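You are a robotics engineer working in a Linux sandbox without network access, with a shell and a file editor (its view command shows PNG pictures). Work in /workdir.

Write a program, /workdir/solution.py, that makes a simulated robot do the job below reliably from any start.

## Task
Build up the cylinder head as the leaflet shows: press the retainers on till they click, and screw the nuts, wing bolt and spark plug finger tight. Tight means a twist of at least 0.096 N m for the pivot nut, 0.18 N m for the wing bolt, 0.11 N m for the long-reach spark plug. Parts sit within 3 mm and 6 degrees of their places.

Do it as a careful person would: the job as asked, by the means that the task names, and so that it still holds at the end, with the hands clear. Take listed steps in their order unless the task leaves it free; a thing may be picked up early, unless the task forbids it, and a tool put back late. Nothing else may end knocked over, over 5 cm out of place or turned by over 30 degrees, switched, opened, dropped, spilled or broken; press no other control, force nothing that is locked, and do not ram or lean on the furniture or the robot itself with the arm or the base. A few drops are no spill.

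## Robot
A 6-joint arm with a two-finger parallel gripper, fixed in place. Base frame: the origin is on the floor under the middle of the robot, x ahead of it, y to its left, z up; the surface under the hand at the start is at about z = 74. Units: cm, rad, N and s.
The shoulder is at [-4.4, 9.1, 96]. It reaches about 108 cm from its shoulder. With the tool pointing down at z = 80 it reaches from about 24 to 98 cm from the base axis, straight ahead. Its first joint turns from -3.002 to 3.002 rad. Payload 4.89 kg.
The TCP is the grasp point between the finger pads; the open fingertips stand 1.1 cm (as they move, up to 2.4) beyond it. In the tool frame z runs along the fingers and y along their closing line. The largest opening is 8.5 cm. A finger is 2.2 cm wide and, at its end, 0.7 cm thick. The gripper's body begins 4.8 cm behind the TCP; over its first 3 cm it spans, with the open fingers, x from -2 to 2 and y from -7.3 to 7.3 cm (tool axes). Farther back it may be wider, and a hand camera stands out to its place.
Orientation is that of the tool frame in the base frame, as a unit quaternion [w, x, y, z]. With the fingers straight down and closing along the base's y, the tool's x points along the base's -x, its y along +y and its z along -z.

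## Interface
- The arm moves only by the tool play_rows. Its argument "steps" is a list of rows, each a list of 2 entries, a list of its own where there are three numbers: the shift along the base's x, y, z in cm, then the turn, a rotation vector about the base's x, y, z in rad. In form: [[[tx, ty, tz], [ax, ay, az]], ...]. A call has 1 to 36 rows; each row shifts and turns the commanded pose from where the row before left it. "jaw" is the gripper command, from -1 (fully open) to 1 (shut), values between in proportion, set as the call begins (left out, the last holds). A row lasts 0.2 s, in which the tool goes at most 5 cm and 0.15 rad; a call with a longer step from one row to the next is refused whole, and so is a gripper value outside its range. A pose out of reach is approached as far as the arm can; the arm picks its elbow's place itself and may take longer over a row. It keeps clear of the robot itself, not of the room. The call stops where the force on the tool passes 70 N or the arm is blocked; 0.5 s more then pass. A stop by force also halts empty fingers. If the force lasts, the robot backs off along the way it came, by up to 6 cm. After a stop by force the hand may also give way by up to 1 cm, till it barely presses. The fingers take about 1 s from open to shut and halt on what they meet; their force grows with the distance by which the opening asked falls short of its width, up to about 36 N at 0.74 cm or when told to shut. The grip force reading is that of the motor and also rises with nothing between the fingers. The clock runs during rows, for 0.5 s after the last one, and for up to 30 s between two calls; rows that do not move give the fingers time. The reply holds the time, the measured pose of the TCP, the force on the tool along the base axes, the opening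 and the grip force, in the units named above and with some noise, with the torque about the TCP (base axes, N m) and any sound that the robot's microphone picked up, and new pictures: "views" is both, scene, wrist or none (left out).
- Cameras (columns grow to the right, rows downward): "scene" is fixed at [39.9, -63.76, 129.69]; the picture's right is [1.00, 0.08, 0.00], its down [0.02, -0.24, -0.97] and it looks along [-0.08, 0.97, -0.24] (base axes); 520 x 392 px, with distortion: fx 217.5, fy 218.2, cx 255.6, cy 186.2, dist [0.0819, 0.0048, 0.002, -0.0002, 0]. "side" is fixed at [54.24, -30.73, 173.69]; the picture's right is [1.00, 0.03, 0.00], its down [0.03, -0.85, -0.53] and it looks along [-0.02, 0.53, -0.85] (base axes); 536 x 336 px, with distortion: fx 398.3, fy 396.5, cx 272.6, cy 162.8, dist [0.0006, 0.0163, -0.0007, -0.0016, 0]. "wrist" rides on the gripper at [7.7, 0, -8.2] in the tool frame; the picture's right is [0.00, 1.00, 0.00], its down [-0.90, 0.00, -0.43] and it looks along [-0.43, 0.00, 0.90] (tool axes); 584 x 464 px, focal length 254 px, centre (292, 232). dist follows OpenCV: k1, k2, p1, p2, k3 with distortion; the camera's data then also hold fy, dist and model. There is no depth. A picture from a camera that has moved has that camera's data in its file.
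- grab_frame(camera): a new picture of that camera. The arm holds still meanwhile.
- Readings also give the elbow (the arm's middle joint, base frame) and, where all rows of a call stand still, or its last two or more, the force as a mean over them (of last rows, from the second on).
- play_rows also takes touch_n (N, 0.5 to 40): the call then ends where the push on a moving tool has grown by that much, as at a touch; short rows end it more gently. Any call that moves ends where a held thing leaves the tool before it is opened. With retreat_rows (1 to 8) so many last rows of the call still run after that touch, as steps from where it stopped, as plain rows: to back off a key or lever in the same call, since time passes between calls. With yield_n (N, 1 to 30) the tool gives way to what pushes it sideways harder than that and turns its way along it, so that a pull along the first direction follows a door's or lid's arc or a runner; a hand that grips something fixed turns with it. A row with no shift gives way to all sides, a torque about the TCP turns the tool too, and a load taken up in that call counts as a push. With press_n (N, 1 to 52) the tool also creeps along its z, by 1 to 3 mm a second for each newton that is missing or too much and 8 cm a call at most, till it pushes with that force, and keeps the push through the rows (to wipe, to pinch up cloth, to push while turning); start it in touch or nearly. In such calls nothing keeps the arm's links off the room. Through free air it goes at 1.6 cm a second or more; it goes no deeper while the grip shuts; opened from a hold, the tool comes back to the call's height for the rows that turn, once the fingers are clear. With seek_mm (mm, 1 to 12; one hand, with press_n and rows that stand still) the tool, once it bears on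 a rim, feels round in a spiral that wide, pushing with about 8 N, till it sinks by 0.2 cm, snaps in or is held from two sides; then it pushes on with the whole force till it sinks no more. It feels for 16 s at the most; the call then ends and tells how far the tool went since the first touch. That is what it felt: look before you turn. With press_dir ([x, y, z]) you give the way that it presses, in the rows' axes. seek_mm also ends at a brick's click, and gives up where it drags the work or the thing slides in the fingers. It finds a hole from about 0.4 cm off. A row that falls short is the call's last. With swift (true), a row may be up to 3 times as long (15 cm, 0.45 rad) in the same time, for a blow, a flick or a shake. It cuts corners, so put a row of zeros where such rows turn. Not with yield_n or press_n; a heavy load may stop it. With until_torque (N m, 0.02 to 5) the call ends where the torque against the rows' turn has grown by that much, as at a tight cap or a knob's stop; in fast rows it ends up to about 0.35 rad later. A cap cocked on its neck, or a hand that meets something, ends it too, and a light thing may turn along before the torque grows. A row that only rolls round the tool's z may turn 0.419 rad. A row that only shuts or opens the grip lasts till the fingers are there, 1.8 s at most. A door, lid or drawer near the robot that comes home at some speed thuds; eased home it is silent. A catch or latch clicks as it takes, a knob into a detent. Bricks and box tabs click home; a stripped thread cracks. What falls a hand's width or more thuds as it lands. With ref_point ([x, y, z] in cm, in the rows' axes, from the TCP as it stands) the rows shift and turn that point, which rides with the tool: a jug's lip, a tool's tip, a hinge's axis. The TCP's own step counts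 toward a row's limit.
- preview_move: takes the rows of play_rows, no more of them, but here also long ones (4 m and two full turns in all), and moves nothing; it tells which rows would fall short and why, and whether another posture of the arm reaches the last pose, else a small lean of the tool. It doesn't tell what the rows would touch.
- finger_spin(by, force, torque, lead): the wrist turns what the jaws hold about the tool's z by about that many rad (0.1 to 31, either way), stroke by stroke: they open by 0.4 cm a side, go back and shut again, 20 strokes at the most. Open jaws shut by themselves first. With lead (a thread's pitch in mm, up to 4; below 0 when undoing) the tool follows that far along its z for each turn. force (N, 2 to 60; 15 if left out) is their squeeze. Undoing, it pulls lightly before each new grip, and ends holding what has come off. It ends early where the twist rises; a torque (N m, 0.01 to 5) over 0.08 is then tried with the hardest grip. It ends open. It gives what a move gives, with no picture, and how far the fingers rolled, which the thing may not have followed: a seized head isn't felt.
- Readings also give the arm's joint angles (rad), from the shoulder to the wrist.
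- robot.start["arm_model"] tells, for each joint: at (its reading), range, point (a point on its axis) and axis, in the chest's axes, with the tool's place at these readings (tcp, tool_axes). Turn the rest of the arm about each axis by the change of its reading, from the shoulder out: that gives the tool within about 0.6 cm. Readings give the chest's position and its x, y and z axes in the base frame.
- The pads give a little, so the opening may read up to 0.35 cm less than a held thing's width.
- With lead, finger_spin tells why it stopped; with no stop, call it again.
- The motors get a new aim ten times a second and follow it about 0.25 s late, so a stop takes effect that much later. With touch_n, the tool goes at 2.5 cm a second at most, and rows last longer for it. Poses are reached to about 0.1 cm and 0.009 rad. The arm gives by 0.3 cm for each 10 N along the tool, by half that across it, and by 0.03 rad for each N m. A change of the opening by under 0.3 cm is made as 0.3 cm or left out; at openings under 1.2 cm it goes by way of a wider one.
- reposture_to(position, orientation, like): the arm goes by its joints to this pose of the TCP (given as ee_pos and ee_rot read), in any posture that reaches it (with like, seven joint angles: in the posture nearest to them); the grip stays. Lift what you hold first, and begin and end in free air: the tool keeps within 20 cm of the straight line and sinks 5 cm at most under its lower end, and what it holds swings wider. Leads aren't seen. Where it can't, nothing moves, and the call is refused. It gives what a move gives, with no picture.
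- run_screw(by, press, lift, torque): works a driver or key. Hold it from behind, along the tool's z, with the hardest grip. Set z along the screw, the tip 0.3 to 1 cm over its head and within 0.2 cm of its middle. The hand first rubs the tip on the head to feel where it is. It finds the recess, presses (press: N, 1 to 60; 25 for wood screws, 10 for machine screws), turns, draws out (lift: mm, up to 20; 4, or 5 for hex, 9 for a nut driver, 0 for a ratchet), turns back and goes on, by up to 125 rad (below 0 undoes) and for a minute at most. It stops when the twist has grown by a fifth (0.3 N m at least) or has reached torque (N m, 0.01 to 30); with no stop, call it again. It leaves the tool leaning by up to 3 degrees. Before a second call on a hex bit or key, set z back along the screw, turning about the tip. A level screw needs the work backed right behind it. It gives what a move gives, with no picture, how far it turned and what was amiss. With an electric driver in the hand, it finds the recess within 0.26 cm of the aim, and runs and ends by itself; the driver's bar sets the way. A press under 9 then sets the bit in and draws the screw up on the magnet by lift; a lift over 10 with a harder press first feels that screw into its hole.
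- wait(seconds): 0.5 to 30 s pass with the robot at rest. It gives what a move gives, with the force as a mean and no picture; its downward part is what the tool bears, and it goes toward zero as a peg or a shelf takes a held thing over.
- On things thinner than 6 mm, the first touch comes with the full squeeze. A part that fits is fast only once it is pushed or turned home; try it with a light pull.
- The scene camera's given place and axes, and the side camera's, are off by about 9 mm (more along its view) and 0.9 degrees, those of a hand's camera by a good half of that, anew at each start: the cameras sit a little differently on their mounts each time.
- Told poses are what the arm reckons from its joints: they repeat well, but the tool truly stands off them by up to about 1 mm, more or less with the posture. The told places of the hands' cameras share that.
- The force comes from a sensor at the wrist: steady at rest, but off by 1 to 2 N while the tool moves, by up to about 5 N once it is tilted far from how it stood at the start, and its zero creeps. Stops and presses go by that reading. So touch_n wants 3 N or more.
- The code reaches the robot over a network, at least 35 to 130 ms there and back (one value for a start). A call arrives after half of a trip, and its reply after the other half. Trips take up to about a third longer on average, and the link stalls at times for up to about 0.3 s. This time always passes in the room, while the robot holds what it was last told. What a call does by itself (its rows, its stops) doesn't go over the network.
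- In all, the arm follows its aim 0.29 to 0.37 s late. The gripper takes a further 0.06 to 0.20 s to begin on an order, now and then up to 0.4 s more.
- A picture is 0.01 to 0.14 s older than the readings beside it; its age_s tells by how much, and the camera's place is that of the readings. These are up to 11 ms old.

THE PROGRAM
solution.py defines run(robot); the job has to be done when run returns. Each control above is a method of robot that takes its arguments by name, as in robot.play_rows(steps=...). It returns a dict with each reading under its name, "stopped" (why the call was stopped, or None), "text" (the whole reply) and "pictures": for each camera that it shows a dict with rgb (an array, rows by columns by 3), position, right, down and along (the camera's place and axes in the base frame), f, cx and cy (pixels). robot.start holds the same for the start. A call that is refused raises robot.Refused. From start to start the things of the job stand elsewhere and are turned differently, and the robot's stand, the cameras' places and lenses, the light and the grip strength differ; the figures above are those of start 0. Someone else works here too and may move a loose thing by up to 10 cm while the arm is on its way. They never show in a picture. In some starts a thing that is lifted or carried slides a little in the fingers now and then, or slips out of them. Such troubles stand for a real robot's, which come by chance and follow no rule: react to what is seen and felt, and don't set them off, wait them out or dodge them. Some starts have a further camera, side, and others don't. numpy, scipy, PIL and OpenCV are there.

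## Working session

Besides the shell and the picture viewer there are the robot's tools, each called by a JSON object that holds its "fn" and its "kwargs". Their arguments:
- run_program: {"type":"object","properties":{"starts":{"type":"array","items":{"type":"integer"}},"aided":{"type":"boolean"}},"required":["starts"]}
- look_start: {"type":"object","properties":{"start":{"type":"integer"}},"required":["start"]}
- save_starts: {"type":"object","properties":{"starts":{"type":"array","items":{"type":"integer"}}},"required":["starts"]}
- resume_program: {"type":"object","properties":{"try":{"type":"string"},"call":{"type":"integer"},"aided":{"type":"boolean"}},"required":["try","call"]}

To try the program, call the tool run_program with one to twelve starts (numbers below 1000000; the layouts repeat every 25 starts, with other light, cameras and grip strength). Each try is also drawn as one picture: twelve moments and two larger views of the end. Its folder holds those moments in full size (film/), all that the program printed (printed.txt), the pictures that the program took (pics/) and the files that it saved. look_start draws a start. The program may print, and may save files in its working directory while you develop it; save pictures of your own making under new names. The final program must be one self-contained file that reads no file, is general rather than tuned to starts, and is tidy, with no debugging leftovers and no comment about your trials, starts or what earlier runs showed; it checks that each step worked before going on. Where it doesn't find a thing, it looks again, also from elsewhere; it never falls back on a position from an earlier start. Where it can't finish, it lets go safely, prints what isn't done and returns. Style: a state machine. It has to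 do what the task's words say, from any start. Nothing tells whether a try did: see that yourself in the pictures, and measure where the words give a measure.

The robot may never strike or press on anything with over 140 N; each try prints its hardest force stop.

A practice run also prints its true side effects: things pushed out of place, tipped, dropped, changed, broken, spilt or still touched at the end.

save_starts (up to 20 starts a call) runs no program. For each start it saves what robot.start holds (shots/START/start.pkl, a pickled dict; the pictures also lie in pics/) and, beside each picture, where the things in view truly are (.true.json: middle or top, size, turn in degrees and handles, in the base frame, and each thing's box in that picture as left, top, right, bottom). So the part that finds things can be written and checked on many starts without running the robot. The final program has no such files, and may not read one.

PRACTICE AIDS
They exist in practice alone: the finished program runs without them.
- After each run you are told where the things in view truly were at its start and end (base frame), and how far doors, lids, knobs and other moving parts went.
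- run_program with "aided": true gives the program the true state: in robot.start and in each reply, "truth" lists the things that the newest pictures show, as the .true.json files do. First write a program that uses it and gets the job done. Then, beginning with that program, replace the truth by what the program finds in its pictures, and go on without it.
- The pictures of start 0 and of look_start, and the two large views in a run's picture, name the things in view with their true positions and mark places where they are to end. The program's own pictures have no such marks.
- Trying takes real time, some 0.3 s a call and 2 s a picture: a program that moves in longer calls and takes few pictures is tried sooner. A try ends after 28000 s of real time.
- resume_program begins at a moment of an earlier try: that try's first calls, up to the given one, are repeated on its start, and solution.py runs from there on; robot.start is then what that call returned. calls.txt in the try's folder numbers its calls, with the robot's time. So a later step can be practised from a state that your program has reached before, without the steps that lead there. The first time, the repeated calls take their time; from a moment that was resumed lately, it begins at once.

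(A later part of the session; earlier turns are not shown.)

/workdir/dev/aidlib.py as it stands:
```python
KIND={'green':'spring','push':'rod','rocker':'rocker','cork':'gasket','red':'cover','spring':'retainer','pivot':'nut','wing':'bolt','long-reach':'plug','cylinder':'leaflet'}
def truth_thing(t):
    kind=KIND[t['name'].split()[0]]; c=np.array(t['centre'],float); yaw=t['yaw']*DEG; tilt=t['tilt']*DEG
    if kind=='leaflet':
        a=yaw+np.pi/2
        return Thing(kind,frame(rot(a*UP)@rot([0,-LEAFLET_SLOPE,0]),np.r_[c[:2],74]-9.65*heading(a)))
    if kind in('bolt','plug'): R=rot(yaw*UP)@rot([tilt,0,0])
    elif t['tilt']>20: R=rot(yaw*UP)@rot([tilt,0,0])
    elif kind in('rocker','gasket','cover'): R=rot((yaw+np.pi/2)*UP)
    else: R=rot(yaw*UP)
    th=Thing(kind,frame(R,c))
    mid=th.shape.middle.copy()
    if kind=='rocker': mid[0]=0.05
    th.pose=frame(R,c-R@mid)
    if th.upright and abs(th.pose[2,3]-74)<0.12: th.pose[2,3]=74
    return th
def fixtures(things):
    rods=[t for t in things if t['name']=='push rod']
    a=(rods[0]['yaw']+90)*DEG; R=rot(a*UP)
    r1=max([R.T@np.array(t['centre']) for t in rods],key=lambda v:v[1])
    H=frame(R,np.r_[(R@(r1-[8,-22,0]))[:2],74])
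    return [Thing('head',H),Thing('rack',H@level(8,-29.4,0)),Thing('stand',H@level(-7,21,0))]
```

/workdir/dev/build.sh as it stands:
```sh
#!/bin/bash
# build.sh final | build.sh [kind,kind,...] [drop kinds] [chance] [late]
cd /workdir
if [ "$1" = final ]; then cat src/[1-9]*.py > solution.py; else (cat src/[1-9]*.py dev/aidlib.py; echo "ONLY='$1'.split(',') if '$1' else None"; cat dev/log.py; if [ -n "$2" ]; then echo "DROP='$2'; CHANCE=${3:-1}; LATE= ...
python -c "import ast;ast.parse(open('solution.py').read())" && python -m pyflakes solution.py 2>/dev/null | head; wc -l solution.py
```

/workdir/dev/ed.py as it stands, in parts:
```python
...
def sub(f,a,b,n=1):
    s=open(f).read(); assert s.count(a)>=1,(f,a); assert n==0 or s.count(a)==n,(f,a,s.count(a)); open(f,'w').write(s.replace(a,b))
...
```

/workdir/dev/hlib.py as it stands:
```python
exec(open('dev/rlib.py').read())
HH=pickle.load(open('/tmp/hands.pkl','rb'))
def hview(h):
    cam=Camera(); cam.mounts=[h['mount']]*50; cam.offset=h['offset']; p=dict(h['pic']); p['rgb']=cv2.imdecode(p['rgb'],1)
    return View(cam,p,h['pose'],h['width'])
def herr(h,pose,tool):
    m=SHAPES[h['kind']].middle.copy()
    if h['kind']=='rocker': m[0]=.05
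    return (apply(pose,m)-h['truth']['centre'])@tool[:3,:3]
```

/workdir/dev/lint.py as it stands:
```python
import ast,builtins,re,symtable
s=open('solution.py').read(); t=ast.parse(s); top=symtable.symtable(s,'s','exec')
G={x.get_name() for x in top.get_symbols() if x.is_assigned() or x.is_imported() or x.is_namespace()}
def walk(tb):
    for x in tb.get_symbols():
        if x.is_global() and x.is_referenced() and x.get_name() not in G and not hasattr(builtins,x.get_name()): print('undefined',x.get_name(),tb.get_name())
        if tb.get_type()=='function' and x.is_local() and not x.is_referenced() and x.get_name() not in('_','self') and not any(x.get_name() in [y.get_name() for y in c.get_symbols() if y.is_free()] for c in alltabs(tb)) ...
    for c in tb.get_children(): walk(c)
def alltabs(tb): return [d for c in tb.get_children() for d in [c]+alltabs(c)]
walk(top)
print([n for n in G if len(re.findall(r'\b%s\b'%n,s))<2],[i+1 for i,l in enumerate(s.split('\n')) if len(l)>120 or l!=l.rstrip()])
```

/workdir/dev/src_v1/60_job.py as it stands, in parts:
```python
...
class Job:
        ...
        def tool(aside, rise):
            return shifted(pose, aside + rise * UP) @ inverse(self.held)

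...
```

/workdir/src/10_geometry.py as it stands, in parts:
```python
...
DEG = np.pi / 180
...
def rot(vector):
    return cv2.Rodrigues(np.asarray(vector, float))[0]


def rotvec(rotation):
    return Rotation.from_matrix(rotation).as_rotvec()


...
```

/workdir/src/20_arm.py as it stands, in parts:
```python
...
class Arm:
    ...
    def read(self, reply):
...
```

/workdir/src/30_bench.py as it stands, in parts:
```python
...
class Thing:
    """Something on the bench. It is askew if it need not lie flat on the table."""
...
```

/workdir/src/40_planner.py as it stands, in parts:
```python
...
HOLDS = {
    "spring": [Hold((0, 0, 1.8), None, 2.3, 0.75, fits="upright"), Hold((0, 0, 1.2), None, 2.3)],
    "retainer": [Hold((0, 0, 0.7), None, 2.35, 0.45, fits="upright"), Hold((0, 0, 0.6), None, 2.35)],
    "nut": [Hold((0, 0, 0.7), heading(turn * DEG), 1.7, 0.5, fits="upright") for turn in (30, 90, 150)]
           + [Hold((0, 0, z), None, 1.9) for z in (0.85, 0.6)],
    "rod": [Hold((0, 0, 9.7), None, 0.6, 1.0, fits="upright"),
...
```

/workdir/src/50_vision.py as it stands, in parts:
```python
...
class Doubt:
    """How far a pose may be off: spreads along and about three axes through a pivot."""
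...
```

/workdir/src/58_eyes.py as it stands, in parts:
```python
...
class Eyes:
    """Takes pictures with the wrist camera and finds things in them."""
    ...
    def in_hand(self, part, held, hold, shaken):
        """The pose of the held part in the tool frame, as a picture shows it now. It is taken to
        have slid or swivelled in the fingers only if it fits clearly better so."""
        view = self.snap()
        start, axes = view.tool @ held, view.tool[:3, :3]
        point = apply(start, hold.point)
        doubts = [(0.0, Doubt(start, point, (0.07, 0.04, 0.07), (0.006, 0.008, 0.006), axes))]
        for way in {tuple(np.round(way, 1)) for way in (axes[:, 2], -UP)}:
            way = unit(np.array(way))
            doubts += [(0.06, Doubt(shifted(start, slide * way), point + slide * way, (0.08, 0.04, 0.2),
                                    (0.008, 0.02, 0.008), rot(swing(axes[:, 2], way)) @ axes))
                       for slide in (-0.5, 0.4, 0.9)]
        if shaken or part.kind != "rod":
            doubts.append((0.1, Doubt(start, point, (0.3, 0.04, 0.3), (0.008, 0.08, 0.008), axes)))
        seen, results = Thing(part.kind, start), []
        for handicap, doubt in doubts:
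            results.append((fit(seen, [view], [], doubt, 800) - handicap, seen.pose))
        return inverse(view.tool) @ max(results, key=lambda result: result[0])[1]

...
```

```bash
cd /workdir; cat dev/ed.py; python - <<'E'
exec(open('dev/ed.py').read())
f='src/58_eyes.py'
sub(f,'''        have slid or swivelled in the fingers only if it fits clearly better so."""''','''        have slid or swivelled in the fingers only if it fits clearly better so. The pads set a
        part straight between them, but not the bolt by the tips of its wings."""''')
sub(f,'''        doubts = [(0.0, Doubt(start, point, (0.07, 0.04, 0.07), (0.006, 0.008, 0.006), axes))]''','''        cocked = 0.03 if part.kind == "bolt" and hold.closing is not None else 0.007
        doubts = [(0.0, Doubt(start, point, (0.07, 0.04, 0.07), (cocked, 0.008, cocked), axes))]''')
sub(f,"(0.008, 0.02, 0.008), rot(swing","(cocked, 0.02, cocked), rot(swing")
sub(f,"(0.3, 0.04, 0.3), (0.008, 0.08, 0.008)","(0.3, 0.04, 0.3), (cocked, 0.08, cocked)")
E
cat > dev/hb.py <<'E'
exec(open('dev/hlib.py').read())
B=[h for h in HH if h['kind']=='bolt' and h['truth'] and h['truth']['tilt']<20]
for h in B:
    v=hview(h); start=v.tool@h['held']; axes=v.tool[:3,:3]; wing=h['width']>2
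    E=Eyes(None,None); E.snap=lambda:v
    new=v.tool@E.in_hand(Thing('bolt',start),h['held'],HOLDS['bolt'][1 if wing else 2],False)
    ax2=np.array([np.cross(axes[:,1],start[:3,2]),axes[:,1],start[:3,2]]).T
    print('%s#%d w%.1f t%.0f sl%.0f prior %s new %s rot %s tip %s'%(h['r'][-8:],h['n'],h['width'],h['truth']['tilt'],np.degrees(np.arccos(-h['held'][2,2])),herr(h,start,v.tool),herr(h,new,v.tool),(rotvec(new[:3,:3]@start[:3,:3].T)@ax2/DEG)[:2].round(1),(new[:3,3]-start[:3,3])@ax2))
E
python dev/hb.py
```

```text
import re
def sub(f,a,b,n=1):
    s=open(f).read(); assert s.count(a)>=1,(f,a); assert n==0 or s.count(a)==n,(f,a,s.count(a)); open(f,'w').write(s.replace(a,b))
def between(f,a,b,new):
    s=open(f).read(); i=s.index(a); j=s.index(b,i); open(f,'w').write(s[:i]+new+s[j:])
start302#539 w3.6 t0 sl40 prior [0.19 0.01 0.08] new [0.2  0.02 0.08] rot [ 0. -0.] tip [ 0.    0.01 -0.  ]
start306#528 w3.6 t1 sl40 prior [ 0.09 -0.12 -0.  ] new [ 0.14 -0.05  0.03] rot [ 0.8 -0. ] tip [-0.01  0.14 -0.06]
start311#480 w3.6 t0 sl40 prior [0.06 0.03 0.01] new [0.11 0.04 0.05] rot [ 0.1 -0. ] tip [-0.01  0.02 -0.07]
start312#554 w3.6 t1 sl40 prior [ 0.2  -0.02  0.02] new [ 0.21 -0.05  0.03] rot [-0.7 -0. ] tip [-0.   -0.08 -0.01]
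start315#522 w3.6 t1 sl47 prior [ 0.15 -0.02  0.  ] new [ 0.18 -0.    0.02] rot [ 0.6 -0. ] tip [-0.    0.07 -0.03]
start316#554 w3.6 t1 sl40 prior [ 0.21 -0.11  0.01] new [ 0.25 -0.08  0.05] rot [ 0.5 -0. ] tip [-0.01  0.07 -0.05]
start317#640 w3.6 t0 sl40 prior [ 0.1  -0.03 -0.05] new [ 0.13 -0.01 -0.03] rot [ 0.1 -0. ] tip [-0.01  0.02 -0.04]
start318#513 w0.6 t1 sl47 prior [ 0.09  0.02 -0.02] new [ 0.1   0.   -0.01] rot [-0.1 -0. ] tip [ 0.01 -0.02 -0.02]
start318#554 w3.6 t1 sl3 prior [-0.01 -0.05 -0.01] new [ 0.01 -0.06  0.02] rot [ 0.  -0.1] tip [-0.01 -0.   -0.03]
start320#644 w3.6 t0 sl40 prior [ 0.1  -0.01  0.17] new [ 0.11 -0.    0.18] rot [ 0.1 -0. ] tip [ 0.    0.02 -0.  ]
start321#535 w3.6 t0 sl40 prior [ 0.16 -0.15  0.05] new [ 0.15 -0.16  0.05] rot [ 0. -0.] tip [ 0.01 -0.01  0.  ]
start500#1495 w3.6 t1 sl40 prior [ 0.15 -0.16  0.05] new [ 0.16 -0.11  0.05] rot [ 1. -0.] tip [ 0.    0.14 -0.01]
start504#1350 w3.6 t0 sl40 prior [0.15 0.08 0.04] new [0.16 0.07 0.04] rot [-0.2  0. ] tip [-0.01 -0.02 -0.01]
start508#997 w3.6 t1 sl40 prior [ 0.08 -0.03 -0.09] new [-0.1   0.06  0.31] rot [ 1.  -0.8] tip [ 0.47  0.17 -0.19]
start602#559 w3.6 t1 sl40 prior [ 0.19  0.01 -0.01] new [ 0.21 -0.01  0.  ] rot [-0.1 -0. ] tip [-0.   -0.03 -0.02]
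start610#526 w3.6 t0 sl40 prior [ 0.07 -0.03  0.01] new [ 0.08 -0.05  0.02] rot [-0.2 -0. ] tip [-0.   -0.03 -0.01]
start613#520 w3.6 t1 sl40 prior [ 0.02 -0.15 -0.05] new [-0.07 -0.12  0.33] rot [ 0.4 -0.9] tip [ 0.38  0.06 -0.23]
start614#658 w0.6 t0 sl48 prior [0.13 0.   0.11] new [-0.08 -0.02 -0.07] rot [-0.1 -0.2] tip [ 0.03 -0.03  0.28]
start614#675 w3.6 t1 sl0 prior [ 0.08 -0.14 -0.03] new [ 0.1  -0.1  -0.01] rot [ 0.7 -0.1] tip [-0.01  0.11 -0.02]
start619#562 w3.5 t0 sl40 prior [ 0.19  0.01 -0.03] new [ 0.18 -0.01 -0.04] rot [-0.3 -0. ] tip [ 0.01 -0.05  0.02]
start622#545 w0.6 t0 sl40 prior [ 0.22 -0.03  0.08] new [ 0.05 -0.04 -0.08] rot [-0.1 -0.2] tip [ 0.04 -0.02  0.24]
start622#562 w3.6 t3 sl0 prior [0.04 0.16 0.03] new [ 0.03 -0.06  0.02] rot [-2.6 -0.1] tip [ 0.02 -0.44  0.01]
start624#701 w0.6 t0 sl40 prior [ 0.25  0.06 -0.09] new [ 0.26  0.03 -0.09] rot [-0.2  0. ] tip [-0.   -0.05 -0.  ]
start624#722 w3.6 t1 sl3 prior [-0.07  0.07  0.03] new [0.01 0.05 0.07] rot [-0.1  0.1] tip [-0.08 -0.04 -0.05]
start701#1264 w3.6 t1 sl40 prior [ 0.13 -0.08 -0.06] new [ 0.15 -0.01 -0.03] rot [ 0.9 -0. ] tip [-0.    0.15 -0.04]
start703#997 w3.6 t1 sl47 prior [-0.07  0.07 -0.03] new [-0.04  0.13 -0.01] rot [ 0.7 -0.1] tip [-0.03  0.12  0.01]
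start704#896 w3.6 t0 sl47 prior [ 0.13 -0.01 -0.08] new [ 0.16  0.   -0.06] rot [ 0.1 -0. ] tip [ 0.    0.02 -0.03]
start723#1111 w3.6 t0 sl40 prior [0.22 0.02 0.08] new [0.16 0.04 0.04] rot [ 0.1 -0. ] tip [0.02 0.03 0.08]
start806#882 w3.6 t0 sl40 prior [ 0.13 -0.03  0.12] new [ 0.18 -0.05  0.15] rot [-0.3 -0. ] tip [-0.01 -0.05 -0.06]
start811#643 w3.6 t0 sl40 prior [0.09 0.03 0.02] new [0.1  0.06 0.03] rot [ 0.3 -0. ] tip [-0.    0.05 -0.01]
tart1000#733 w3.5 t1 sl40 prior [ 0.16  0.03 -0.01] new [0.21 0.02 0.03] rot [-0.2 -0. ] tip [-0.01 -0.03 -0.06]
tart1001#593 w0.6 t0 sl40 prior [ 0.09 -0.02  0.05] new [-0.05 -0.01 -0.1 ] rot [ 0.1 -0.4] tip [0.05 0.02 0.2 ]
tart1001#610 w3.6 t4 sl2 prior [-0.06  0.28 -0.06] new [-0.02  0.03 -0.03] rot [-3.2 -0.1] tip [-0.03 -0.52 -0.02]
tart1001#665 w3.5 t5 sl2 prior [-0.23  0.38 -0.  ] new [-0.21  0.12 -0.  ] rot [-3.5  0. ] tip [-0.02 -0.57  0.01]
tart1001#720 w3.5 t11 sl2 prior [-0.64  0.4   0.14] new [-0.02  0.06 -0.05] rot [-4.4  7.7] tip [-1.28 -0.71  0.22]
tart1001#827 w3.6 t1 sl40 prior [0.12 0.01 0.05] new [0.15 0.1  0.08] rot [ 0.9 -0. ] tip [-0.01  0.17 -0.03]
tart1003#526 w3.6 t0 sl47 prior [-0.02  0.06  0.16] new [-0.04  0.07  0.14] rot [0.1 0. ] tip [0.02 0.01 0.  ]
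tart1004#548 w3.6 t1 sl47 prior [0.03 0.05 0.01] new [0.08 0.02 0.05] rot [-0.7  0. ] tip [-0.01 -0.09 -0.07]
tart1006#609 w3.6 t0 sl40 prior [0.08 0.04 0.11] new [0.09 0.02 0.11] rot [-0.2 -0. ] tip [-0.   -0.04 -0.01]
tart1008#546 w0.6 t0 sl47 prior [0.11 0.05 0.02] new [-0.02  0.06 -0.08] rot [-0.  -0.3] tip [0.04 0.01 0.16]
tart1008#563 w3.6 t1 sl0 prior [0.   0.16 0.07] new [0.   0.12 0.07] rot [-0.5  0. ] tip [-0.   -0.08  0.  ]
tart1010#534 w3.6 t0 sl40 prior [ 0.12 -0.02  0.09] new [0.13 0.   0.1 ] rot [-0. -0.] tip [-0.    0.02 -0.02]
tart1011#519 w3.5 t0 sl40 prior [0.05 0.03 0.13] new [0.07 0.03 0.14] rot [ 0.1 -0. ] tip [ 0.    0.02 -0.02]
tart1014#688 w3.6 t1 sl41 prior [ 0.05 -0.12  0.04] new [ 0.08 -0.01  0.07] rot [ 1.4 -0. ] tip [-0.01  0.23 -0.04]
tart1015#609 w3.6 t2 sl47 prior [0.06 0.09 0.11] new [ 0.11 -0.    0.15] rot [-1.2 -0. ] tip [-0.01 -0.2  -0.06]
```

```bash
cd /workdir; dev/build.sh; python dev/lint.py | tail -1
```

```text
2438 solution.py
['fixtures', 'truth_thing', 'os'] [2311, 2352, 2353, 2354, 2359, 2360, 2366, 2372, 2377, 2379, 2388, 2409, 2420, 2422, 2428, 2436, 2437]
```

{"fn": "run_program", "kwargs": {"starts": [1016,1017,1018,1019,1020,1021,1022,1023,1024,1030,1032,1034], "aided": true}}

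```text
start 1016: the program ran to its end; ended at 1944 s after 740 calls; force stops 0; side effects: none; picture: runs/048_start1016/film.png
truly, at the start (base frame, cm): green valve spring middle [74.0, 22.4, 75.2], turned 6.0 degrees; push rod middle [71.4, 33.2, 79.2], turned -45.0 degrees; rocker arm middle [72.0, 2.1, 74.7], turned 115.0 degrees; green valve spring middle [64.1, 42.1, 75.2], turned -117.0 degrees; push rod middle [74.6, 30.1, 79.2], turned -45.0 degrees; rocker arm middle [35.4, 39.3, 74.7], turned -101.0 degrees; cork cover gasket middle [30.4, 53.0, 75.5], turned -45.0 degrees; red rocker cover middle [38.0, 71.8, 78.0], turned 4.0 degrees; spring retainer middle [76.3, 36.0, 74.5], turned 64.0 degrees; pivot nut middle [35.7, 22.4, 74.6], turned 2.0 degrees; spring retainer middle [64.4, 19.1, 74.5], turned 47.0 degrees; pivot nut middle [66.0, 32.3, 74.6], turned 87.0 degrees; wing bolt middle [48.9, 29.6, 74.7], turned 20.0 degrees; long-reach spark plug middle [76.1, 7.0, 75.0], turned -46.0 degrees
truly, at the end (base frame, cm): green valve spring middle [50.2, 46.8, 85.2], turned 52.0 degrees; push rod middle [50.3, 39.5, 82.7], turned -30.0 degrees; rocker arm middle [48.4, 45.0, 88.3], turned -45.0 degrees; green valve spring middle [53.9, 43.2, 85.2], turned -116.0 degrees; push rod middle [46.7, 43.3, 82.7], turned -16.0 degrees; rocker arm middle [52.1, 41.2, 88.3], turned -45.0 degrees; cork cover gasket middle [50.2, 43.0, 84.1], turned -45.0 degrees; red rocker cover middle [50.3, 43.1, 88.3], turned -45.0 degrees; spring retainer middle [53.9, 43.1, 86.7], turned -160.0 degrees; pivot nut middle [48.4, 45.0, 89.6], turned 0.0 degrees; spring retainer middle [50.2, 46.8, 86.7], turned 63.0 degrees; pivot nut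 middle [52.0, 41.3, 89.6], turned 120.0 degrees; wing bolt middle [50.2, 43.1, 89.6], turned 55.0 degrees; long-reach spark plug middle [56.6, 36.8, 84.6], turned -180.0 degrees; cylinder head leaflet middle [72.7, 62.8, 87.3], turned -45.0 degrees
left 0 calls 740 cpu 95 rss 560 |

start 1017: the program ran to its end; ended at 2045 s after 795 calls; force stops 0; side effects: none; picture: runs/048_start1017/film.png
truly, at the start (base frame, cm): green valve spring middle [52.3, 21.5, 75.2], turned 33.0 degrees; push rod middle [71.4, 40.3, 79.2], turned -45.0 degrees; rocker arm middle [46.4, 63.0, 74.7], turned -102.0 degrees; green valve spring middle [59.7, 29.1, 75.2], turned 81.0 degrees; push rod middle [74.6, 37.1, 79.2], turned -45.0 degrees; rocker arm middle [47.7, 26.2, 74.7], turned 132.0 degrees; cork cover gasket middle [30.9, 59.6, 75.5], turned -49.0 degrees; red rocker cover middle [49.0, 75.5, 78.0], turned -56.0 degrees; spring retainer middle [36.8, 18.7, 74.5], turned 16.0 degrees; pivot nut middle [63.4, 52.0, 74.6], turned 177.0 degrees; spring retainer middle [65.9, 36.6, 74.5], turned 68.0 degrees; pivot nut middle [42.7, 40.2, 74.6], turned 16.0 degrees; wing bolt middle [72.1, 21.7, 74.7], turned 70.0 degrees; long-reach spark plug middle [66.1, 40.5, 75.0], turned -131.0 degrees
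truly, at the end (base frame, cm): green valve spring middle [50.3, 53.9, 85.2], turned 79.0 degrees; push rod middle [50.3, 46.7, 82.7], turned -29.0 degrees; green valve spring middle [53.9, 50.2, 85.2], turned 81.0 degrees; push rod middle [46.7, 50.3, 82.7], turned -30.0 degrees; rocker arm middle [48.4, 52.0, 88.3], turned -45.0 degrees; cork cover gasket middle [50.2, 50.2, 84.1], turned -45.0 degrees; red rocker cover middle [50.2, 50.2, 88.3], turned -45.0 degrees; spring retainer middle [50.2, 53.9, 86.7], turned 31.0 degrees; pivot nut middle [48.4, 52.0, 89.6], turned -32.0 degrees; spring retainer middle [53.9, 50.2, 86.7], turned 38.0 degrees; pivot nut middle [52.0, 48.4, 89.6], turned 82.0 degrees; wing bolt middle [50.2, 50.2, 89.6], turned 53.0 degrees; long-reach spark plug middle [56.6, 43.8, 84.6], turned -135.0 degrees; cylinder head leaflet middle [78.8, 57.5, 87.3], turned -47.0 degrees
left 0 calls 795 cpu 100 rss 512 |

start 1018: the program ran to its end; ended at 3302 s after 1271 calls; force stops 0; side effects: none; picture: runs/048_start1018/film.png
truly, at the start (base frame, cm): green valve spring middle [45.0, 40.2, 75.2], turned 149.0 degrees; push rod middle [75.0, 36.8, 79.2], turned -45.0 degrees; rocker arm middle [67.4, 54.0, 74.7], turned 9.0 degrees; green valve spring middle [41.7, 24.2, 75.2], turned 7.0 degrees; push rod middle [78.1, 33.6, 79.2], turned -45.0 degrees; rocker arm middle [76.9, 23.1, 74.7], turned 158.0 degrees; cork cover gasket middle [34.2, 57.0, 75.5], turned -46.0 degrees; red rocker cover middle [44.8, 68.0, 78.0], turned 132.0 degrees; spring retainer middle [94.2, 24.8, 74.5], turned 9.0 degrees; pivot nut middle [63.2, 29.7, 74.6], turned 49.0 degrees; spring retainer middle [43.7, 17.9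, 74.5], turned -29.0 degrees; pivot nut middle [62.4, 21.6, 74.6], turned -125.0 degrees; wing bolt middle [80.8, 37.7, 74.7], turned -163.0 degrees; long-reach spark plug middle [73.1, 4.0, 75.0], turned 28.0 degrees
truly, at the end (base frame, cm): green valve spring middle [57.4, 46.6, 85.2], turned 137.0 degrees; push rod middle [53.9, 43.1, 82.7], turned -29.0 degrees; rocker arm middle [55.6, 44.8, 88.3], turned -45.0 degrees; green valve spring middle [53.8, 50.4, 85.2], turned 32.0 degrees; push rod middle [50.1, 46.8, 82.7], turned -34.0 degrees; rocker arm middle [51.9, 48.5, 88.3], turned -45.0 degrees; cork cover gasket middle [53.7, 46.6, 84.1], turned -45.0 degrees; red rocker cover middle [53.7, 46.6, 88.3], turned 135.0 degrees; spring retainer middle [53.7, 50.3, 86.7], turned -155.0 degrees; pivot nut middle [55.6, 44.8, 89.6], turned 18.0 degrees; spring retainer middle [57.4, 46.7, 86.7], turned 30.0 degrees; pivot nut middle [51.9, 48.5, 89.6], turned -36.0 degrees; wing bolt middle [53.7, 46.7, 89.6], turned 126.0 degrees; long-reach spark plug middle [60.1, 40.3, 84.6], turned 107.0 degrees; cylinder head leaflet middle [72.8, 69.0, 87.3], turned -44.0 degrees
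left 0 calls 1271 cpu 206 rss 612 | #125 heard: thud | #125 put(retainer): part slipped out of fingers | #127 search retainer | #326 fetch(rod): part slipped out of fingers | #328 search rod | #446 check(rocker): rocker arm does not sit right | #458 fetch(rocker): part slipped out of fingers | #468 check(rocker): rocker arm does not sit right | #503 fetch(nut): fingers did not close on pivot nut | #513 search nut | bolt/rack 53 calls | #873 put(bolt):

start 1019: the program ran to its end; ended at 1657 s after 672 calls; force stops 0; side effects: none; picture: runs/048_start1019/film.png
truly, at the start (base frame, cm): green valve spring middle [68.6, -0.1, 75.2], turned -51.0 degrees; push rod middle [82.0, 29.7, 79.2], turned -45.0 degrees; rocker arm middle [48.1, 33.0, 74.7], turned -29.0 degrees; green valve spring middle [95.7, 23.9, 75.2], turned -167.0 degrees; push rod middle [85.2, 26.5, 79.2], turned -45.0 degrees; rocker arm middle [76.4, 21.5, 74.7], turned -154.0 degrees; cork cover gasket middle [40.7, 50.4, 75.5], turned -42.0 degrees; red rocker cover middle [53.7, 60.3, 78.0], turned -115.0 degrees; spring retainer middle [82.8, 9.8, 74.5], turned 120.0 degrees; pivot nut middle [91.4, 29.2, 74.6], turned -15.0 degrees; spring retainer middle [81.0, 17.0, 74.5], turned -59.0 degrees; pivot nut middle [68.9, 52.1, 74.6], turned 24.0 degrees; wing bolt middle [58.5, 10.8, 74.7], turned 42.0 degrees; long-reach spark plug middle [88.8, 14.0, 75.0], turned -130.0 degrees
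truly, at the end (base frame, cm): green valve spring middle [60.8, 43.3, 85.2], turned 9.0 degrees; push rod middle [60.9, 36.1, 82.7], turned -13.0 degrees; rocker arm middle [62.7, 37.7, 88.3], turned -45.0 degrees; green valve spring middle [64.5, 39.5, 85.2], turned 29.0 degrees; push rod middle [57.2, 39.7, 82.7], turned -15.0 degrees; rocker arm middle [58.9, 41.4, 88.3], turned -46.0 degrees; cork cover gasket middle [72.1, 16.8, 74.1], turned -45.0 degrees; red rocker cover middle [53.7, 60.3, 78.0], turned -115.0 degrees; spring retainer middle [60.8, 43.3, 86.7], turned 148.0 degrees; pivot nut middle [59.0, 41.4, 89.6], turned 73.0 degrees; spring retainer middle [64.5, 39.6, 86.7], turned -43.0 degrees; pivot nut middle [62.7, 37.8, 89.6], turned -178.0 degrees; wing bolt middle [58.5, 10.8, 74.7], turned 42.0 degrees; long-reach spark plug middle [88.8, 14.0, 75.0], turned -130.0 degrees
Not done, as the cover gasket cannot be taken where it is: cover gasket, rocker cover, wing bolt, spark plug
left 4 calls 672 cpu 107 rss 474 | #502 check(gasket): cover gasket does not sit right | #511 fetch(gasket): fingers met something beside cover gasket | #526 fetch(gasket): fingers met something beside cover gasket | #559 fetch(gasket): cover gasket cannot be taken where it is | #569 fetch(gasket): cover gasket cannot be taken where it is | #579 fetch(gasket): cover gasket cannot be taken where it is | #589 fetch(gasket): cover gasket cannot be taken

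start 1020: the program ran to its end; ended at 1798 s after 716 calls; force stops 0; side effects: none; picture: runs/048_start1020/film.png
truly, at the start (base frame, cm): green valve spring middle [55.5, -32.5, 75.2], turned -176.0 degrees; push rod middle [69.0, -17.0, 79.2], turned -90.0 degrees; rocker arm middle [75.5, -3.1, 74.7], turned 46.0 degrees; green valve spring middle [76.9, -14.3, 75.2], turned 91.0 degrees; push rod middle [69.0, -21.5, 79.2], turned -90.0 degrees; rocker arm middle [52.0, -11.8, 74.7], turned -142.0 degrees; cork cover gasket middle [53.9, 26.1, 75.5], turned -90.0 degrees; red rocker cover middle [73.0, 19.1, 78.0], turned 177.0 degrees; spring retainer middle [40.4, -15.1, 74.5], turned -142.0 degrees; pivot nut middle [71.7, -10.1, 74.6], turned 120.0 degrees; spring retainer middle [48.7, 3.5, 74.5], turned 180.0 degrees; pivot nut middle [64.7, -19.5, 74.6], turned -132.0 degrees; wing bolt middle [42.3, -22.1, 74.7], turned 89.0 degrees; long-reach spark plug middle [55.7, -25.2, 75.0], turned 174.0 degrees; cylinder head leaflet middle [90.9, 3.0, 87.3], turned -90.0 degrees
truly, at the end (base frame, cm): green valve spring middle [63.6, 7.6, 85.2], turned -116.0 degrees; push rod middle [58.6, 2.5, 82.7], turned -75.0 degrees; rocker arm middle [61.0, 2.4, 88.3], turned -90.0 degrees; green valve spring middle [63.6, 2.4, 85.2], turned 91.0 degrees; push rod middle [58.6, 7.6, 82.7], turned -75.0 degrees; rocker arm middle [61.0, 7.6, 88.3], turned -90.0 degrees; cork cover gasket middle [60.9, 5.0, 84.1], turned -90.0 degrees; red rocker cover middle [61.0, 5.0, 88.3], turned 90.0 degrees; spring retainer middle [63.6, 7.6, 86.7], turned -110.0 degrees; pivot nut middle [61.0, 2.4, 89.6], turned 135.0 degrees; spring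 retainer middle [63.6, 2.4, 86.7], turned 165.0 degrees; pivot nut middle [61.0, 7.6, 89.6], turned -150.0 degrees; wing bolt middle [61.0, 5.0, 89.6], turned 12.0 degrees; long-reach spark plug middle [61.0, -4.0, 84.6], turned 119.0 degrees; cylinder head leaflet middle [90.9, 3.0, 87.3], turned -90.0 degrees
left 0 calls 716 cpu 87 rss 431 |

start 1021: the program ran to its end; ended at 2612 s after 966 calls; force stops 0; side effects: none; picture: runs/048_start1021/film.png
truly, at the start (base frame, cm): green valve spring middle [71.0, 23.2, 75.2], turned -28.0 degrees; push rod middle [71.4, 33.2, 79.2], turned -45.0 degrees; rocker arm middle [61.8, 30.0, 74.7], turned -122.0 degrees; green valve spring middle [62.8, 10.7, 75.2], turned 59.0 degrees; push rod middle [74.6, 30.1, 79.2], turned -45.0 degrees; rocker arm middle [75.2, 13.7, 74.7], turned 72.0 degrees; cork cover gasket middle [31.4, 52.8, 75.5], turned -44.0 degrees; red rocker cover middle [47.0, 70.9, 78.0], turned -169.0 degrees; spring retainer middle [68.1, 36.1, 74.5], turned -105.0 degrees; pivot nut middle [94.0, 28.7, 74.6], turned -90.0 degrees; spring retainer middle [69.0, 4.7, 74.5], turned -174.0 degrees; pivot nut middle [56.7, 24.2, 74.6], turned -105.0 degrees; wing bolt middle [47.7, 18.0, 74.7], turned -74.0 degrees; long-reach spark plug middle [54.3, 27.3, 75.0], turned 89.0 degrees
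truly, at the end (base frame, cm): green valve spring middle [53.9, 43.2, 85.2], turned 18.0 degrees; push rod middle [50.3, 39.6, 82.7], turned -30.0 degrees; rocker arm middle [52.0, 41.3, 88.3], turned -45.0 degrees; green valve spring middle [50.2, 46.8, 85.2], turned 103.0 degrees; push rod middle [46.7, 43.2, 82.7], turned -16.0 degrees; rocker arm middle [48.3, 45.0, 88.3], turned -45.0 degrees; cork cover gasket middle [50.2, 43.1, 84.1], turned -45.0 degrees; red rocker cover middle [50.2, 43.1, 88.3], turned 135.0 degrees; spring retainer middle [53.9, 43.1, 86.7], turned -139.0 degrees; pivot nut middle [48.4, 45.0, 89.6], turned -158.0 degrees; spring retainer middle [50.2, 46.8, 86.7], turned -147.0 degrees; pivot nut middle [52.0, 41.3, 89.6], turned -103.0 degrees; wing bolt middle [50.2, 43.1, 89.6], turned -53.0 degrees; long-reach spark plug middle [56.6, 36.8, 84.6], turned 106.0 degrees; cylinder head leaflet middle [73.1, 51.4, 87.3], turned -46.0 degrees
left 0 calls 966 cpu 161 rss 728 | #152 heard: thud | #152 put(retainer): part slipped out of fingers | #154 search retainer | #204 fetch(retainer): there is no free way for arm | #695 put(bolt): part slipped out of fingers | #697 search bolt

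start 1022: the program ran to its end; ended at 2008 s after 788 calls; force stops 0; side effects: none; picture: runs/048_start1022/film.png
truly, at the start (base frame, cm): green valve spring middle [73.8, 41.9, 75.2], turned 8.0 degrees; push rod middle [67.9, 36.8, 79.2], turned -45.0 degrees; rocker arm middle [36.3, 32.2, 74.7], turned -75.0 degrees; green valve spring middle [58.7, 30.6, 75.2], turned -138.0 degrees; push rod middle [71.1, 33.6, 79.2], turned -45.0 degrees; rocker arm middle [43.8, 18.7, 74.7], turned -92.0 degrees; cork cover gasket middle [26.4, 56.6, 75.5], turned -38.0 degrees; red rocker cover middle [41.0, 67.4, 78.0], turned 61.0 degrees; spring retainer middle [60.8, 13.6, 74.5], turned 66.0 degrees; pivot nut middle [59.5, 36.3, 74.6], turned -53.0 degrees; spring retainer middle [67.2, 20.4, 74.5], turned -122.0 degrees; pivot nut middle [63.5, 45.0, 74.6], turned 125.0 degrees; wing bolt middle [48.8, 30.8, 74.7], turned -151.0 degrees; long-reach spark plug middle [53.2, 11.3, 75.0], turned -122.0 degrees
truly, at the end (base frame, cm): green valve spring middle [46.7, 50.4, 85.2], turned 54.0 degrees; push rod middle [46.8, 43.1, 82.7], turned -29.0 degrees; rocker arm middle [48.5, 44.9, 88.3], turned -45.0 degrees; green valve spring middle [50.3, 46.6, 85.2], turned -138.0 degrees; push rod middle [43.1, 46.8, 82.7], turned -30.0 degrees; rocker arm middle [44.9, 48.5, 88.3], turned -45.0 degrees; cork cover gasket middle [46.6, 46.6, 84.1], turned -45.0 degrees; red rocker cover middle [46.7, 46.7, 88.3], turned -45.0 degrees; spring retainer middle [46.7, 50.3, 86.7], turned 97.0 degrees; pivot nut middle [48.5, 44.8, 89.6], turned -99.0 degrees; spring retainer middle [50.3, 46.7, 86.7], turned -112.0 degrees; pivot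 nut middle [44.8, 48.5, 89.6], turned -154.0 degrees; wing bolt middle [46.7, 46.7, 89.6], turned 133.0 degrees; long-reach spark plug middle [53.0, 40.3, 84.6], turned 177.0 degrees; cylinder head leaflet middle [69.2, 66.4, 87.3], turned -45.0 degrees
left 0 calls 788 cpu 107 rss 382 |

start 1023: the program ran to its end; ended at 2122 s after 861 calls; force stops 0; side effects: none; picture: runs/048_start1023/film.png
truly, at the start (base frame, cm): green valve spring middle [54.4, -58.4, 75.2], turned 120.0 degrees; push rod middle [69.0, -37.0, 79.2], turned -90.0 degrees; rocker arm middle [79.4, -54.2, 74.7], turned -78.0 degrees; green valve spring middle [59.0, -34.9, 75.2], turned 164.0 degrees; push rod middle [69.0, -41.5, 79.2], turned -90.0 degrees; rocker arm middle [53.8, -49.9, 74.7], turned -101.0 degrees; cork cover gasket middle [53.8, 5.7, 75.5], turned -84.0 degrees; red rocker cover middle [71.6, 11.4, 78.0], turned 24.0 degrees; spring retainer middle [53.4, -39.9, 74.5], turned -64.0 degrees; pivot nut middle [66.2, -31.0, 74.6], turned -132.0 degrees; spring retainer middle [41.2, -51.5, 74.5], turned 126.0 degrees; pivot nut middle [77.3, -27.5, 74.6], turned -65.0 degrees; wing bolt middle [44.8, -35.0, 74.7], turned -16.0 degrees; long-reach spark plug middle [73.1, -43.0, 75.0], turned -25.0 degrees
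truly, at the end (base frame, cm): green valve spring middle [63.6, -12.4, 85.2], turned 180.0 degrees; push rod middle [58.7, -17.6, 82.7], turned -61.0 degrees; rocker arm middle [61.0, -12.3, 88.3], turned -89.0 degrees; green valve spring middle [63.6, -17.5, 85.2], turned 168.0 degrees; push rod middle [58.6, -12.4, 82.7], turned -171.0 degrees; rocker arm middle [61.0, -17.6, 88.3], turned -90.0 degrees; cork cover gasket middle [61.0, -15.0, 84.1], turned -90.0 degrees; red rocker cover middle [61.0, -15.0, 88.3], turned -90.0 degrees; spring retainer middle [63.6, -17.6, 86.7], turned -49.0 degrees; pivot nut middle [61.0, -17.6, 89.6], turned -43.0 degrees; spring retainer middle [63.6, -12.4, 86.7], turned 150.0 degrees; pivot nut middle [61.0, -12.4, 89.6], turned 21.0 degrees; wing bolt middle [61.0, -15.0, 89.6], turned 12.0 degrees; long-reach spark plug middle [61.0, -24.0, 84.6], turned 121.0 degrees; cylinder head leaflet middle [90.9, -17.0, 87.3], turned -90.0 degrees
left 0 calls 861 cpu 115 rss 562 | #2 orient(spring): a move was refused: row 1 steps farther than | #225 put(rod): part slipped out of fingers | #227 search rod

start 1024: the program ran to its end; ended at 2019 s after 770 calls; force stops 0; side effects: none; picture: runs/048_start1024/film.png
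truly, at the start (base frame, cm): green valve spring middle [72.4, 21.8, 75.2], turned 36.0 degrees; push rod middle [71.4, 40.3, 79.2], turned -45.0 degrees; rocker arm middle [67.3, 53.3, 74.7], turned 40.0 degrees; green valve spring middle [41.7, 40.6, 75.2], turned 124.0 degrees; push rod middle [74.6, 37.1, 79.2], turned -45.0 degrees; rocker arm middle [69.7, 11.2, 74.7], turned 143.0 degrees; cork cover gasket middle [30.0, 60.7, 75.5], turned -45.0 degrees; red rocker cover middle [42.8, 71.6, 78.0], turned 166.0 degrees; spring retainer middle [82.3, 41.5, 74.5], turned 141.0 degrees; pivot nut middle [88.1, 17.7, 74.6], turned -60.0 degrees; spring retainer middle [47.0, 11.9, 74.5], turned -176.0 degrees; pivot nut middle [44.0, 34.7, 74.6], turned -89.0 degrees; wing bolt middle [91.9, 44.4, 74.7], turned 38.0 degrees; long-reach spark plug middle [58.2, 34.2, 75.0], turned -85.0 degrees
truly, at the end (base frame, cm): green valve spring middle [50.2, 53.9, 85.2], turned 81.0 degrees; push rod middle [50.3, 46.7, 82.7], turned -30.0 degrees; rocker arm middle [52.1, 48.4, 88.3], turned -45.0 degrees; green valve spring middle [53.9, 50.2, 85.2], turned 108.0 degrees; push rod middle [46.7, 50.3, 82.7], turned -30.0 degrees; rocker arm middle [48.4, 52.1, 88.3], turned -45.0 degrees; cork cover gasket middle [50.2, 50.2, 84.1], turned -45.0 degrees; red rocker cover middle [50.1, 50.2, 88.3], turned 135.0 degrees; spring retainer middle [53.9, 50.2, 86.7], turned 110.0 degrees; pivot nut middle [48.4, 52.0, 89.6], turned 27.0 degrees; spring retainer middle [50.2, 53.9, 86.7], turned -145.0 degrees; pivot nut middle [52.0, 48.4, 89.6], turned -37.0 degrees; wing bolt middle [50.2, 50.2, 89.6], turned 105.0 degrees; long-reach spark plug middle [56.6,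 43.8, 84.6], turned 165.0 degrees; cylinder head leaflet middle [72.7, 69.9, 87.3], turned -45.0 degrees
left 0 calls 770 cpu 105 rss 386 |

start 1030: the program ran to its end; ended at 1978 s after 805 calls; force stops 0; side effects: none; picture: runs/048_start1030/film.png
truly, at the start (base frame, cm): green valve spring middle [42.7, 34.1, 75.2], turned 114.0 degrees; push rod middle [67.9, 36.8, 79.2], turned -45.0 degrees; rocker arm middle [55.2, 56.4, 74.7], turned 40.0 degrees; green valve spring middle [29.0, 43.4, 75.2], turned 16.0 degrees; push rod middle [71.1, 33.6, 79.2], turned -45.0 degrees; rocker arm middle [63.2, 52.1, 74.7], turned 34.0 degrees; cork cover gasket middle [26.6, 57.3, 75.5], turned -40.0 degrees; red rocker cover middle [29.1, 76.6, 78.0], turned 60.0 degrees; spring retainer middle [67.9, 43.5, 74.5], turned 10.0 degrees; pivot nut middle [69.6, 19.3, 74.6], turned -99.0 degrees; spring retainer middle [52.8, 27.3, 74.5], turned -50.0 degrees; pivot nut middle [61.4, 36.8, 74.6], turned -135.0 degrees; wing bolt middle [73.6, 45.7, 74.7], turned -136.0 degrees; long-reach spark plug middle [66.6, 14.8, 75.0], turned 27.0 degrees
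truly, at the end (base frame, cm): green valve spring middle [50.4, 46.7, 85.2], turned 101.0 degrees; push rod middle [46.9, 43.1, 82.7], turned -30.0 degrees; rocker arm middle [48.5, 44.8, 88.3], turned -45.0 degrees; green valve spring middle [46.7, 50.4, 85.2], turned 17.0 degrees; push rod middle [43.2, 46.8, 82.7], turned -29.0 degrees; rocker arm middle [44.9, 48.5, 88.3], turned -46.0 degrees; cork cover gasket middle [46.6, 46.7, 84.1], turned -45.0 degrees; red rocker cover middle [46.7, 46.7, 88.3], turned -45.0 degrees; spring retainer middle [46.7, 50.3, 86.7], turned 25.0 degrees; pivot nut middle [44.8, 48.5, 89.6], turned 27.0 degrees; spring retainer middle [50.3, 46.7, 86.7], turned -49.0 degrees; pivot nut middle [48.5, 44.8, 89.6], turned -38.0 degrees; wing bolt middle [46.7, 46.7, 89.6], turned 86.0 degrees; long-reach spark plug middle [53.0, 40.3, 84.6], turned 165.0 degrees; cylinder head leaflet middle [69.2, 66.4, 87.3], turned -45.0 degrees
left 0 calls 805 cpu 136 rss 648 | #51 survey(spring): cylinder head was not found

start 1032: the program did not end by itself; ended at 692 s after 263 calls; force stops 0; side effects: none; picture: runs/048_start1032/film.png
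truly, at the start (base frame, cm): green valve spring middle [60.2, 37.8, 75.2], turned -6.0 degrees; push rod middle [75.0, 43.8, 79.2], turned -45.0 degrees; rocker arm middle [60.8, 63.6, 74.7], turned 72.0 degrees; green valve spring middle [64.7, 42.4, 75.2], turned -140.0 degrees; push rod middle [78.1, 40.7, 79.2], turned -45.0 degrees; rocker arm middle [72.5, 27.8, 74.7], turned -108.0 degrees; cork cover gasket middle [33.8, 63.9, 75.5], turned -41.0 degrees; red rocker cover middle [47.6, 71.6, 78.0], turned 169.0 degrees; spring retainer middle [45.3, 45.5, 74.5], turned 33.0 degrees; pivot nut middle [76.9, 54.7, 74.6], turned 174.0 degrees; spring retainer middle [70.5, 53.7, 74.5], turned -131.0 degrees; pivot nut middle [50.8, 41.2, 74.6], turned -9.0 degrees; wing bolt middle [53.7, 19.7, 74.7], turned -136.0 degrees; long-reach spark plug middle [55.9, 25.8, 75.0], turned 59.0 degrees
truly, at the end (base frame, cm): green valve spring middle [53.8, 57.4, 85.2], turned 9.0 degrees; push rod middle [53.9, 50.2, 82.7], turned -30.0 degrees; rocker arm middle [60.8, 63.6, 74.7], turned 72.0 degrees; green valve spring middle [57.4, 53.7, 85.2], turned 130.0 degrees; push rod middle [78.1, 40.7, 79.2], turned -48.0 degrees; rocker arm middle [72.5, 27.8, 74.7], turned -108.0 degrees; cork cover gasket middle [33.8, 63.9, 75.5], turned -41.0 degrees; red rocker cover middle [47.6, 71.6, 78.0], turned 169.0 degrees; spring retainer middle [57.4, 53.7, 86.7], turned 21.0 degrees; pivot nut middle [76.9, 54.7, 74.6], turned 174.0 degrees; spring retainer middle [53.7, 57.4, 86.7], turned -116.0 degrees; pivot nut middle [50.8, 41.2, 74.6], turned -9.0 degrees; wing bolt middle [53.7, 19.7, 74.7], turned -136.0 degrees; long-reach spark plug middle [55.9,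 25.8, 75.0], turned 59.0 degrees; cylinder head leaflet middle [76.3, 73.4, 87.3], turned -45.0 degrees

start 1034: the program ran to its end; ended at 2477 s after 931 calls; force stops 0; side effects: none; picture: runs/048_start1034/film.png
truly, at the start (base frame, cm): green valve spring middle [72.2, 8.2, 75.2], turned -72.0 degrees; push rod middle [69.0, -22.0, 79.2], turned -90.0 degrees; rocker arm middle [46.2, 3.1, 74.7], turned -170.0 degrees; green valve spring middle [64.6, 11.9, 75.2], turned -109.0 degrees; push rod middle [69.0, -26.5, 79.2], turned -90.0 degrees; rocker arm middle [73.8, -10.9, 74.7], turned 82.0 degrees; cork cover gasket middle [54.0, 21.0, 75.5], turned -90.0 degrees; red rocker cover middle [71.3, 24.5, 78.0], turned 70.0 degrees; spring retainer middle [66.2, -47.9, 74.5], turned 147.0 degrees; pivot nut middle [56.5, -36.9, 74.6], turned -108.0 degrees; spring retainer middle [74.7, -17.0, 74.5], turned 22.0 degrees; pivot nut middle [49.2, -25.2, 74.6], turned 28.0 degrees; wing bolt middle [58.2, -27.7, 74.7], turned -3.0 degrees; long-reach spark plug middle [62.3, -30.5, 75.3], turned 87.0 degrees
truly, at the end (base frame, cm): green valve spring middle [63.6, 2.6, 85.2], turned 78.0 degrees; push rod middle [58.6, -2.5, 82.7], turned -75.0 degrees; rocker arm middle [60.9, -2.6, 88.3], turned -90.0 degrees; green valve spring middle [63.6, -2.5, 85.2], turned -33.0 degrees; push rod middle [58.6, 2.6, 82.7], turned -75.0 degrees; rocker arm middle [61.0, 2.6, 88.3], turned -90.0 degrees; cork cover gasket middle [61.0, 0.0, 84.1], turned -90.0 degrees; red rocker cover middle [61.0, 0.1, 88.3], turned -90.0 degrees; spring retainer middle [63.6, 2.6, 86.7], turned 166.0 degrees; pivot nut middle [61.0, 2.6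, 89.6], turned -24.0 degrees; spring retainer middle [63.6, -2.6, 86.7], turned 21.0 degrees; pivot nut middle [61.0, -2.6, 89.6], turned 91.0 degrees; wing bolt middle [61.0, 0.0, 89.6], turned 67.0 degrees; long-reach spark plug middle [61.0, -9.0, 84.6], turned 60.0 degrees; cylinder head leaflet middle [90.9, -2.0, 87.3], turned -90.0 degrees
left 0 calls 931 cpu 135 rss 394 | #2 orient(spring): a move was refused: row 1 steps farther than | #74 fetch(spring): fingers met something beside valve spring | #115 fetch(spring): fingers met something beside valve spring | #559 search cover | bolt/rack 16 calls | #811 fetch(plug): spark plug is not as it seemed
```

```bash
cd /workdir; ls runs/048_start1032; tail -25 runs/048_start1032/log.txt | cut -c1-200; cat runs/048_start1032/printed.txt; tail -3 runs/048_start1032/calls.txt | cut -c1-300; free -m; dmesg 2>/dev/null | tail -5
```

```text
calls.txt
film
film.png
log.txt
pics
printed.txt
solution.py
views.pkl
    #240 t635 n19 {'jaw': -1.0} p(87.93,30.10,94.58) w8.53 f(-0.10,-0.30,0.00) tq0.01 r-2.17  
    #241 t636 n1 {'views': 'wrist'} p(87.93,30.11,94.59) w8.53 f(-0.42,-0.19,0.03) tq0.01 r-2.17  
    #242 t638 n8 {'jaw': -1.0} p(75.06,46.61,94.54) w8.53 f(0.40,-0.80,-0.10) tq0.01 r-1.92  
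    #243 t640 n1 {'views': 'wrist'} p(75.07,46.60,94.54) w8.53 f(0.25,-0.93,-0.24) tq0.02 r-1.92  
    #244 t642 n7 {'jaw': -1.0} p(60.87,60.63,94.55) w8.53 f(0.50,-0.90,0.20) tq0.01 r-1.69  
    #245 t643 n1 {'views': 'wrist'} p(60.90,60.61,94.55) w8.53 f(0.32,-0.58,0.13) tq0.01 r-1.69  
    #246 t650 n35 {'jaw': -1.0} p(53.56,68.15,94.55) w8.53 f(0.20,-0.60,-0.10) tq0.01 r1.58  
    #247 t651 n1 {'views': 'wrist'} p(53.56,68.14,94.56) w8.53 f(0.12,-0.78,0.04) tq0.01 r1.58  
    #248 t654 n9 {'jaw': -1.0} p(35.74,50.27,94.50) w8.53 f(0.00,0.30,-0.30) tq0.02 r1.59  
    #249 t655 n1 {'views': 'wrist'} p(35.76,50.29,94.50) w8.53 f(-0.02,0.31,-0.04) tq0.02 r1.59  
    #250 t658 n9 {'jaw': -1.0} p(54.39,32.04,94.53) w8.53 f(-0.20,-0.40,0.10) tq0.00 r1.14  
    #251 t658 n1 {'views': 'wrist'} p(54.37,32.07,94.54) w8.53 f(-0.22,-0.41,0.00) tq0.01 r1.14  
    #252 t661 n7 {'jaw': -1.0} p(68.47,17.98,94.55) w8.53 f(-0.20,-0.40,0.10) tq0.01 r0.85  
    #253 t662 n1 {'views': 'wrist'} p(68.46,18.00,94.56) w8.53 f(-0.17,-0.46,0.13) tq0.00 r0.85  
    #254 t670 n34 {'jaw': -1.0} p(71.70,14.70,94.60) w8.53 f(-0.20,-0.10,0.10) tq0.01 r-2.34  
    #255 t670 n1 {'views': 'wrist'} p(71.70,14.71,94.60) w8.53 f(-0.61,-0.12,-0.07) tq0.01 r-2.34  
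    #256 t674 n13 {'jaw': -1.0} p(53.82,50.26,99.94) w8.53 f(0.00,-0.40,-0.10) tq0.01 r-2.36  
    #257 t675 n1 {'views': 'wrist'} p(53.84,50.22,99.95) w8.53 f(-0.14,-0.57,0.04) tq0.01 r-2.36  
    #258 t679 n19 {'jaw': -1.0} p(53.85,50.22,100.11) w8.53 f(-0.30,-0.90,-0.40) tq0.01 r-0.80  
    #259 t680 n1 {'views': 'wrist'} p(53.85,50.22,100.10) w8.53 f(-0.16,-0.78,-0.34) tq0.00 r-0.80  
    #260 t685 n20 {'jaw': -1.0} p(53.80,50.18,99.96) w8.53 f(-0.50,0.00,-0.20) tq0.01 r0.79  
    #261 t686 n1 {'views': 'wrist'} p(53.80,50.18,99.97) w8.53 f(-0.37,-0.30,-0.38) tq0.01 r0.79  
    #262 t691 n20 {'jaw': -1.0} p(53.77,50.07,99.93) w8.53 f(0.00,-0.20,-0.70) tq0.00 r2.35  
    #263 t692 n1 {'views': 'wrist'} p(53.76,50.07,99.93) w8.53 f(0.13,-0.11,-0.38) tq0.00 r2.35  
MASKS 1 1 0 0 2 1 1 2 1 0 1 1 0 1 1 0 0 0 0 0 0
261 686.2 s play_rows
262 691.0 s play_rows
263 692.0 s play_rows
               total        used        free      shared  buff/cache   available
Mem:            3984         395        3291          13         544        3589
Swap:              0           0           0
```

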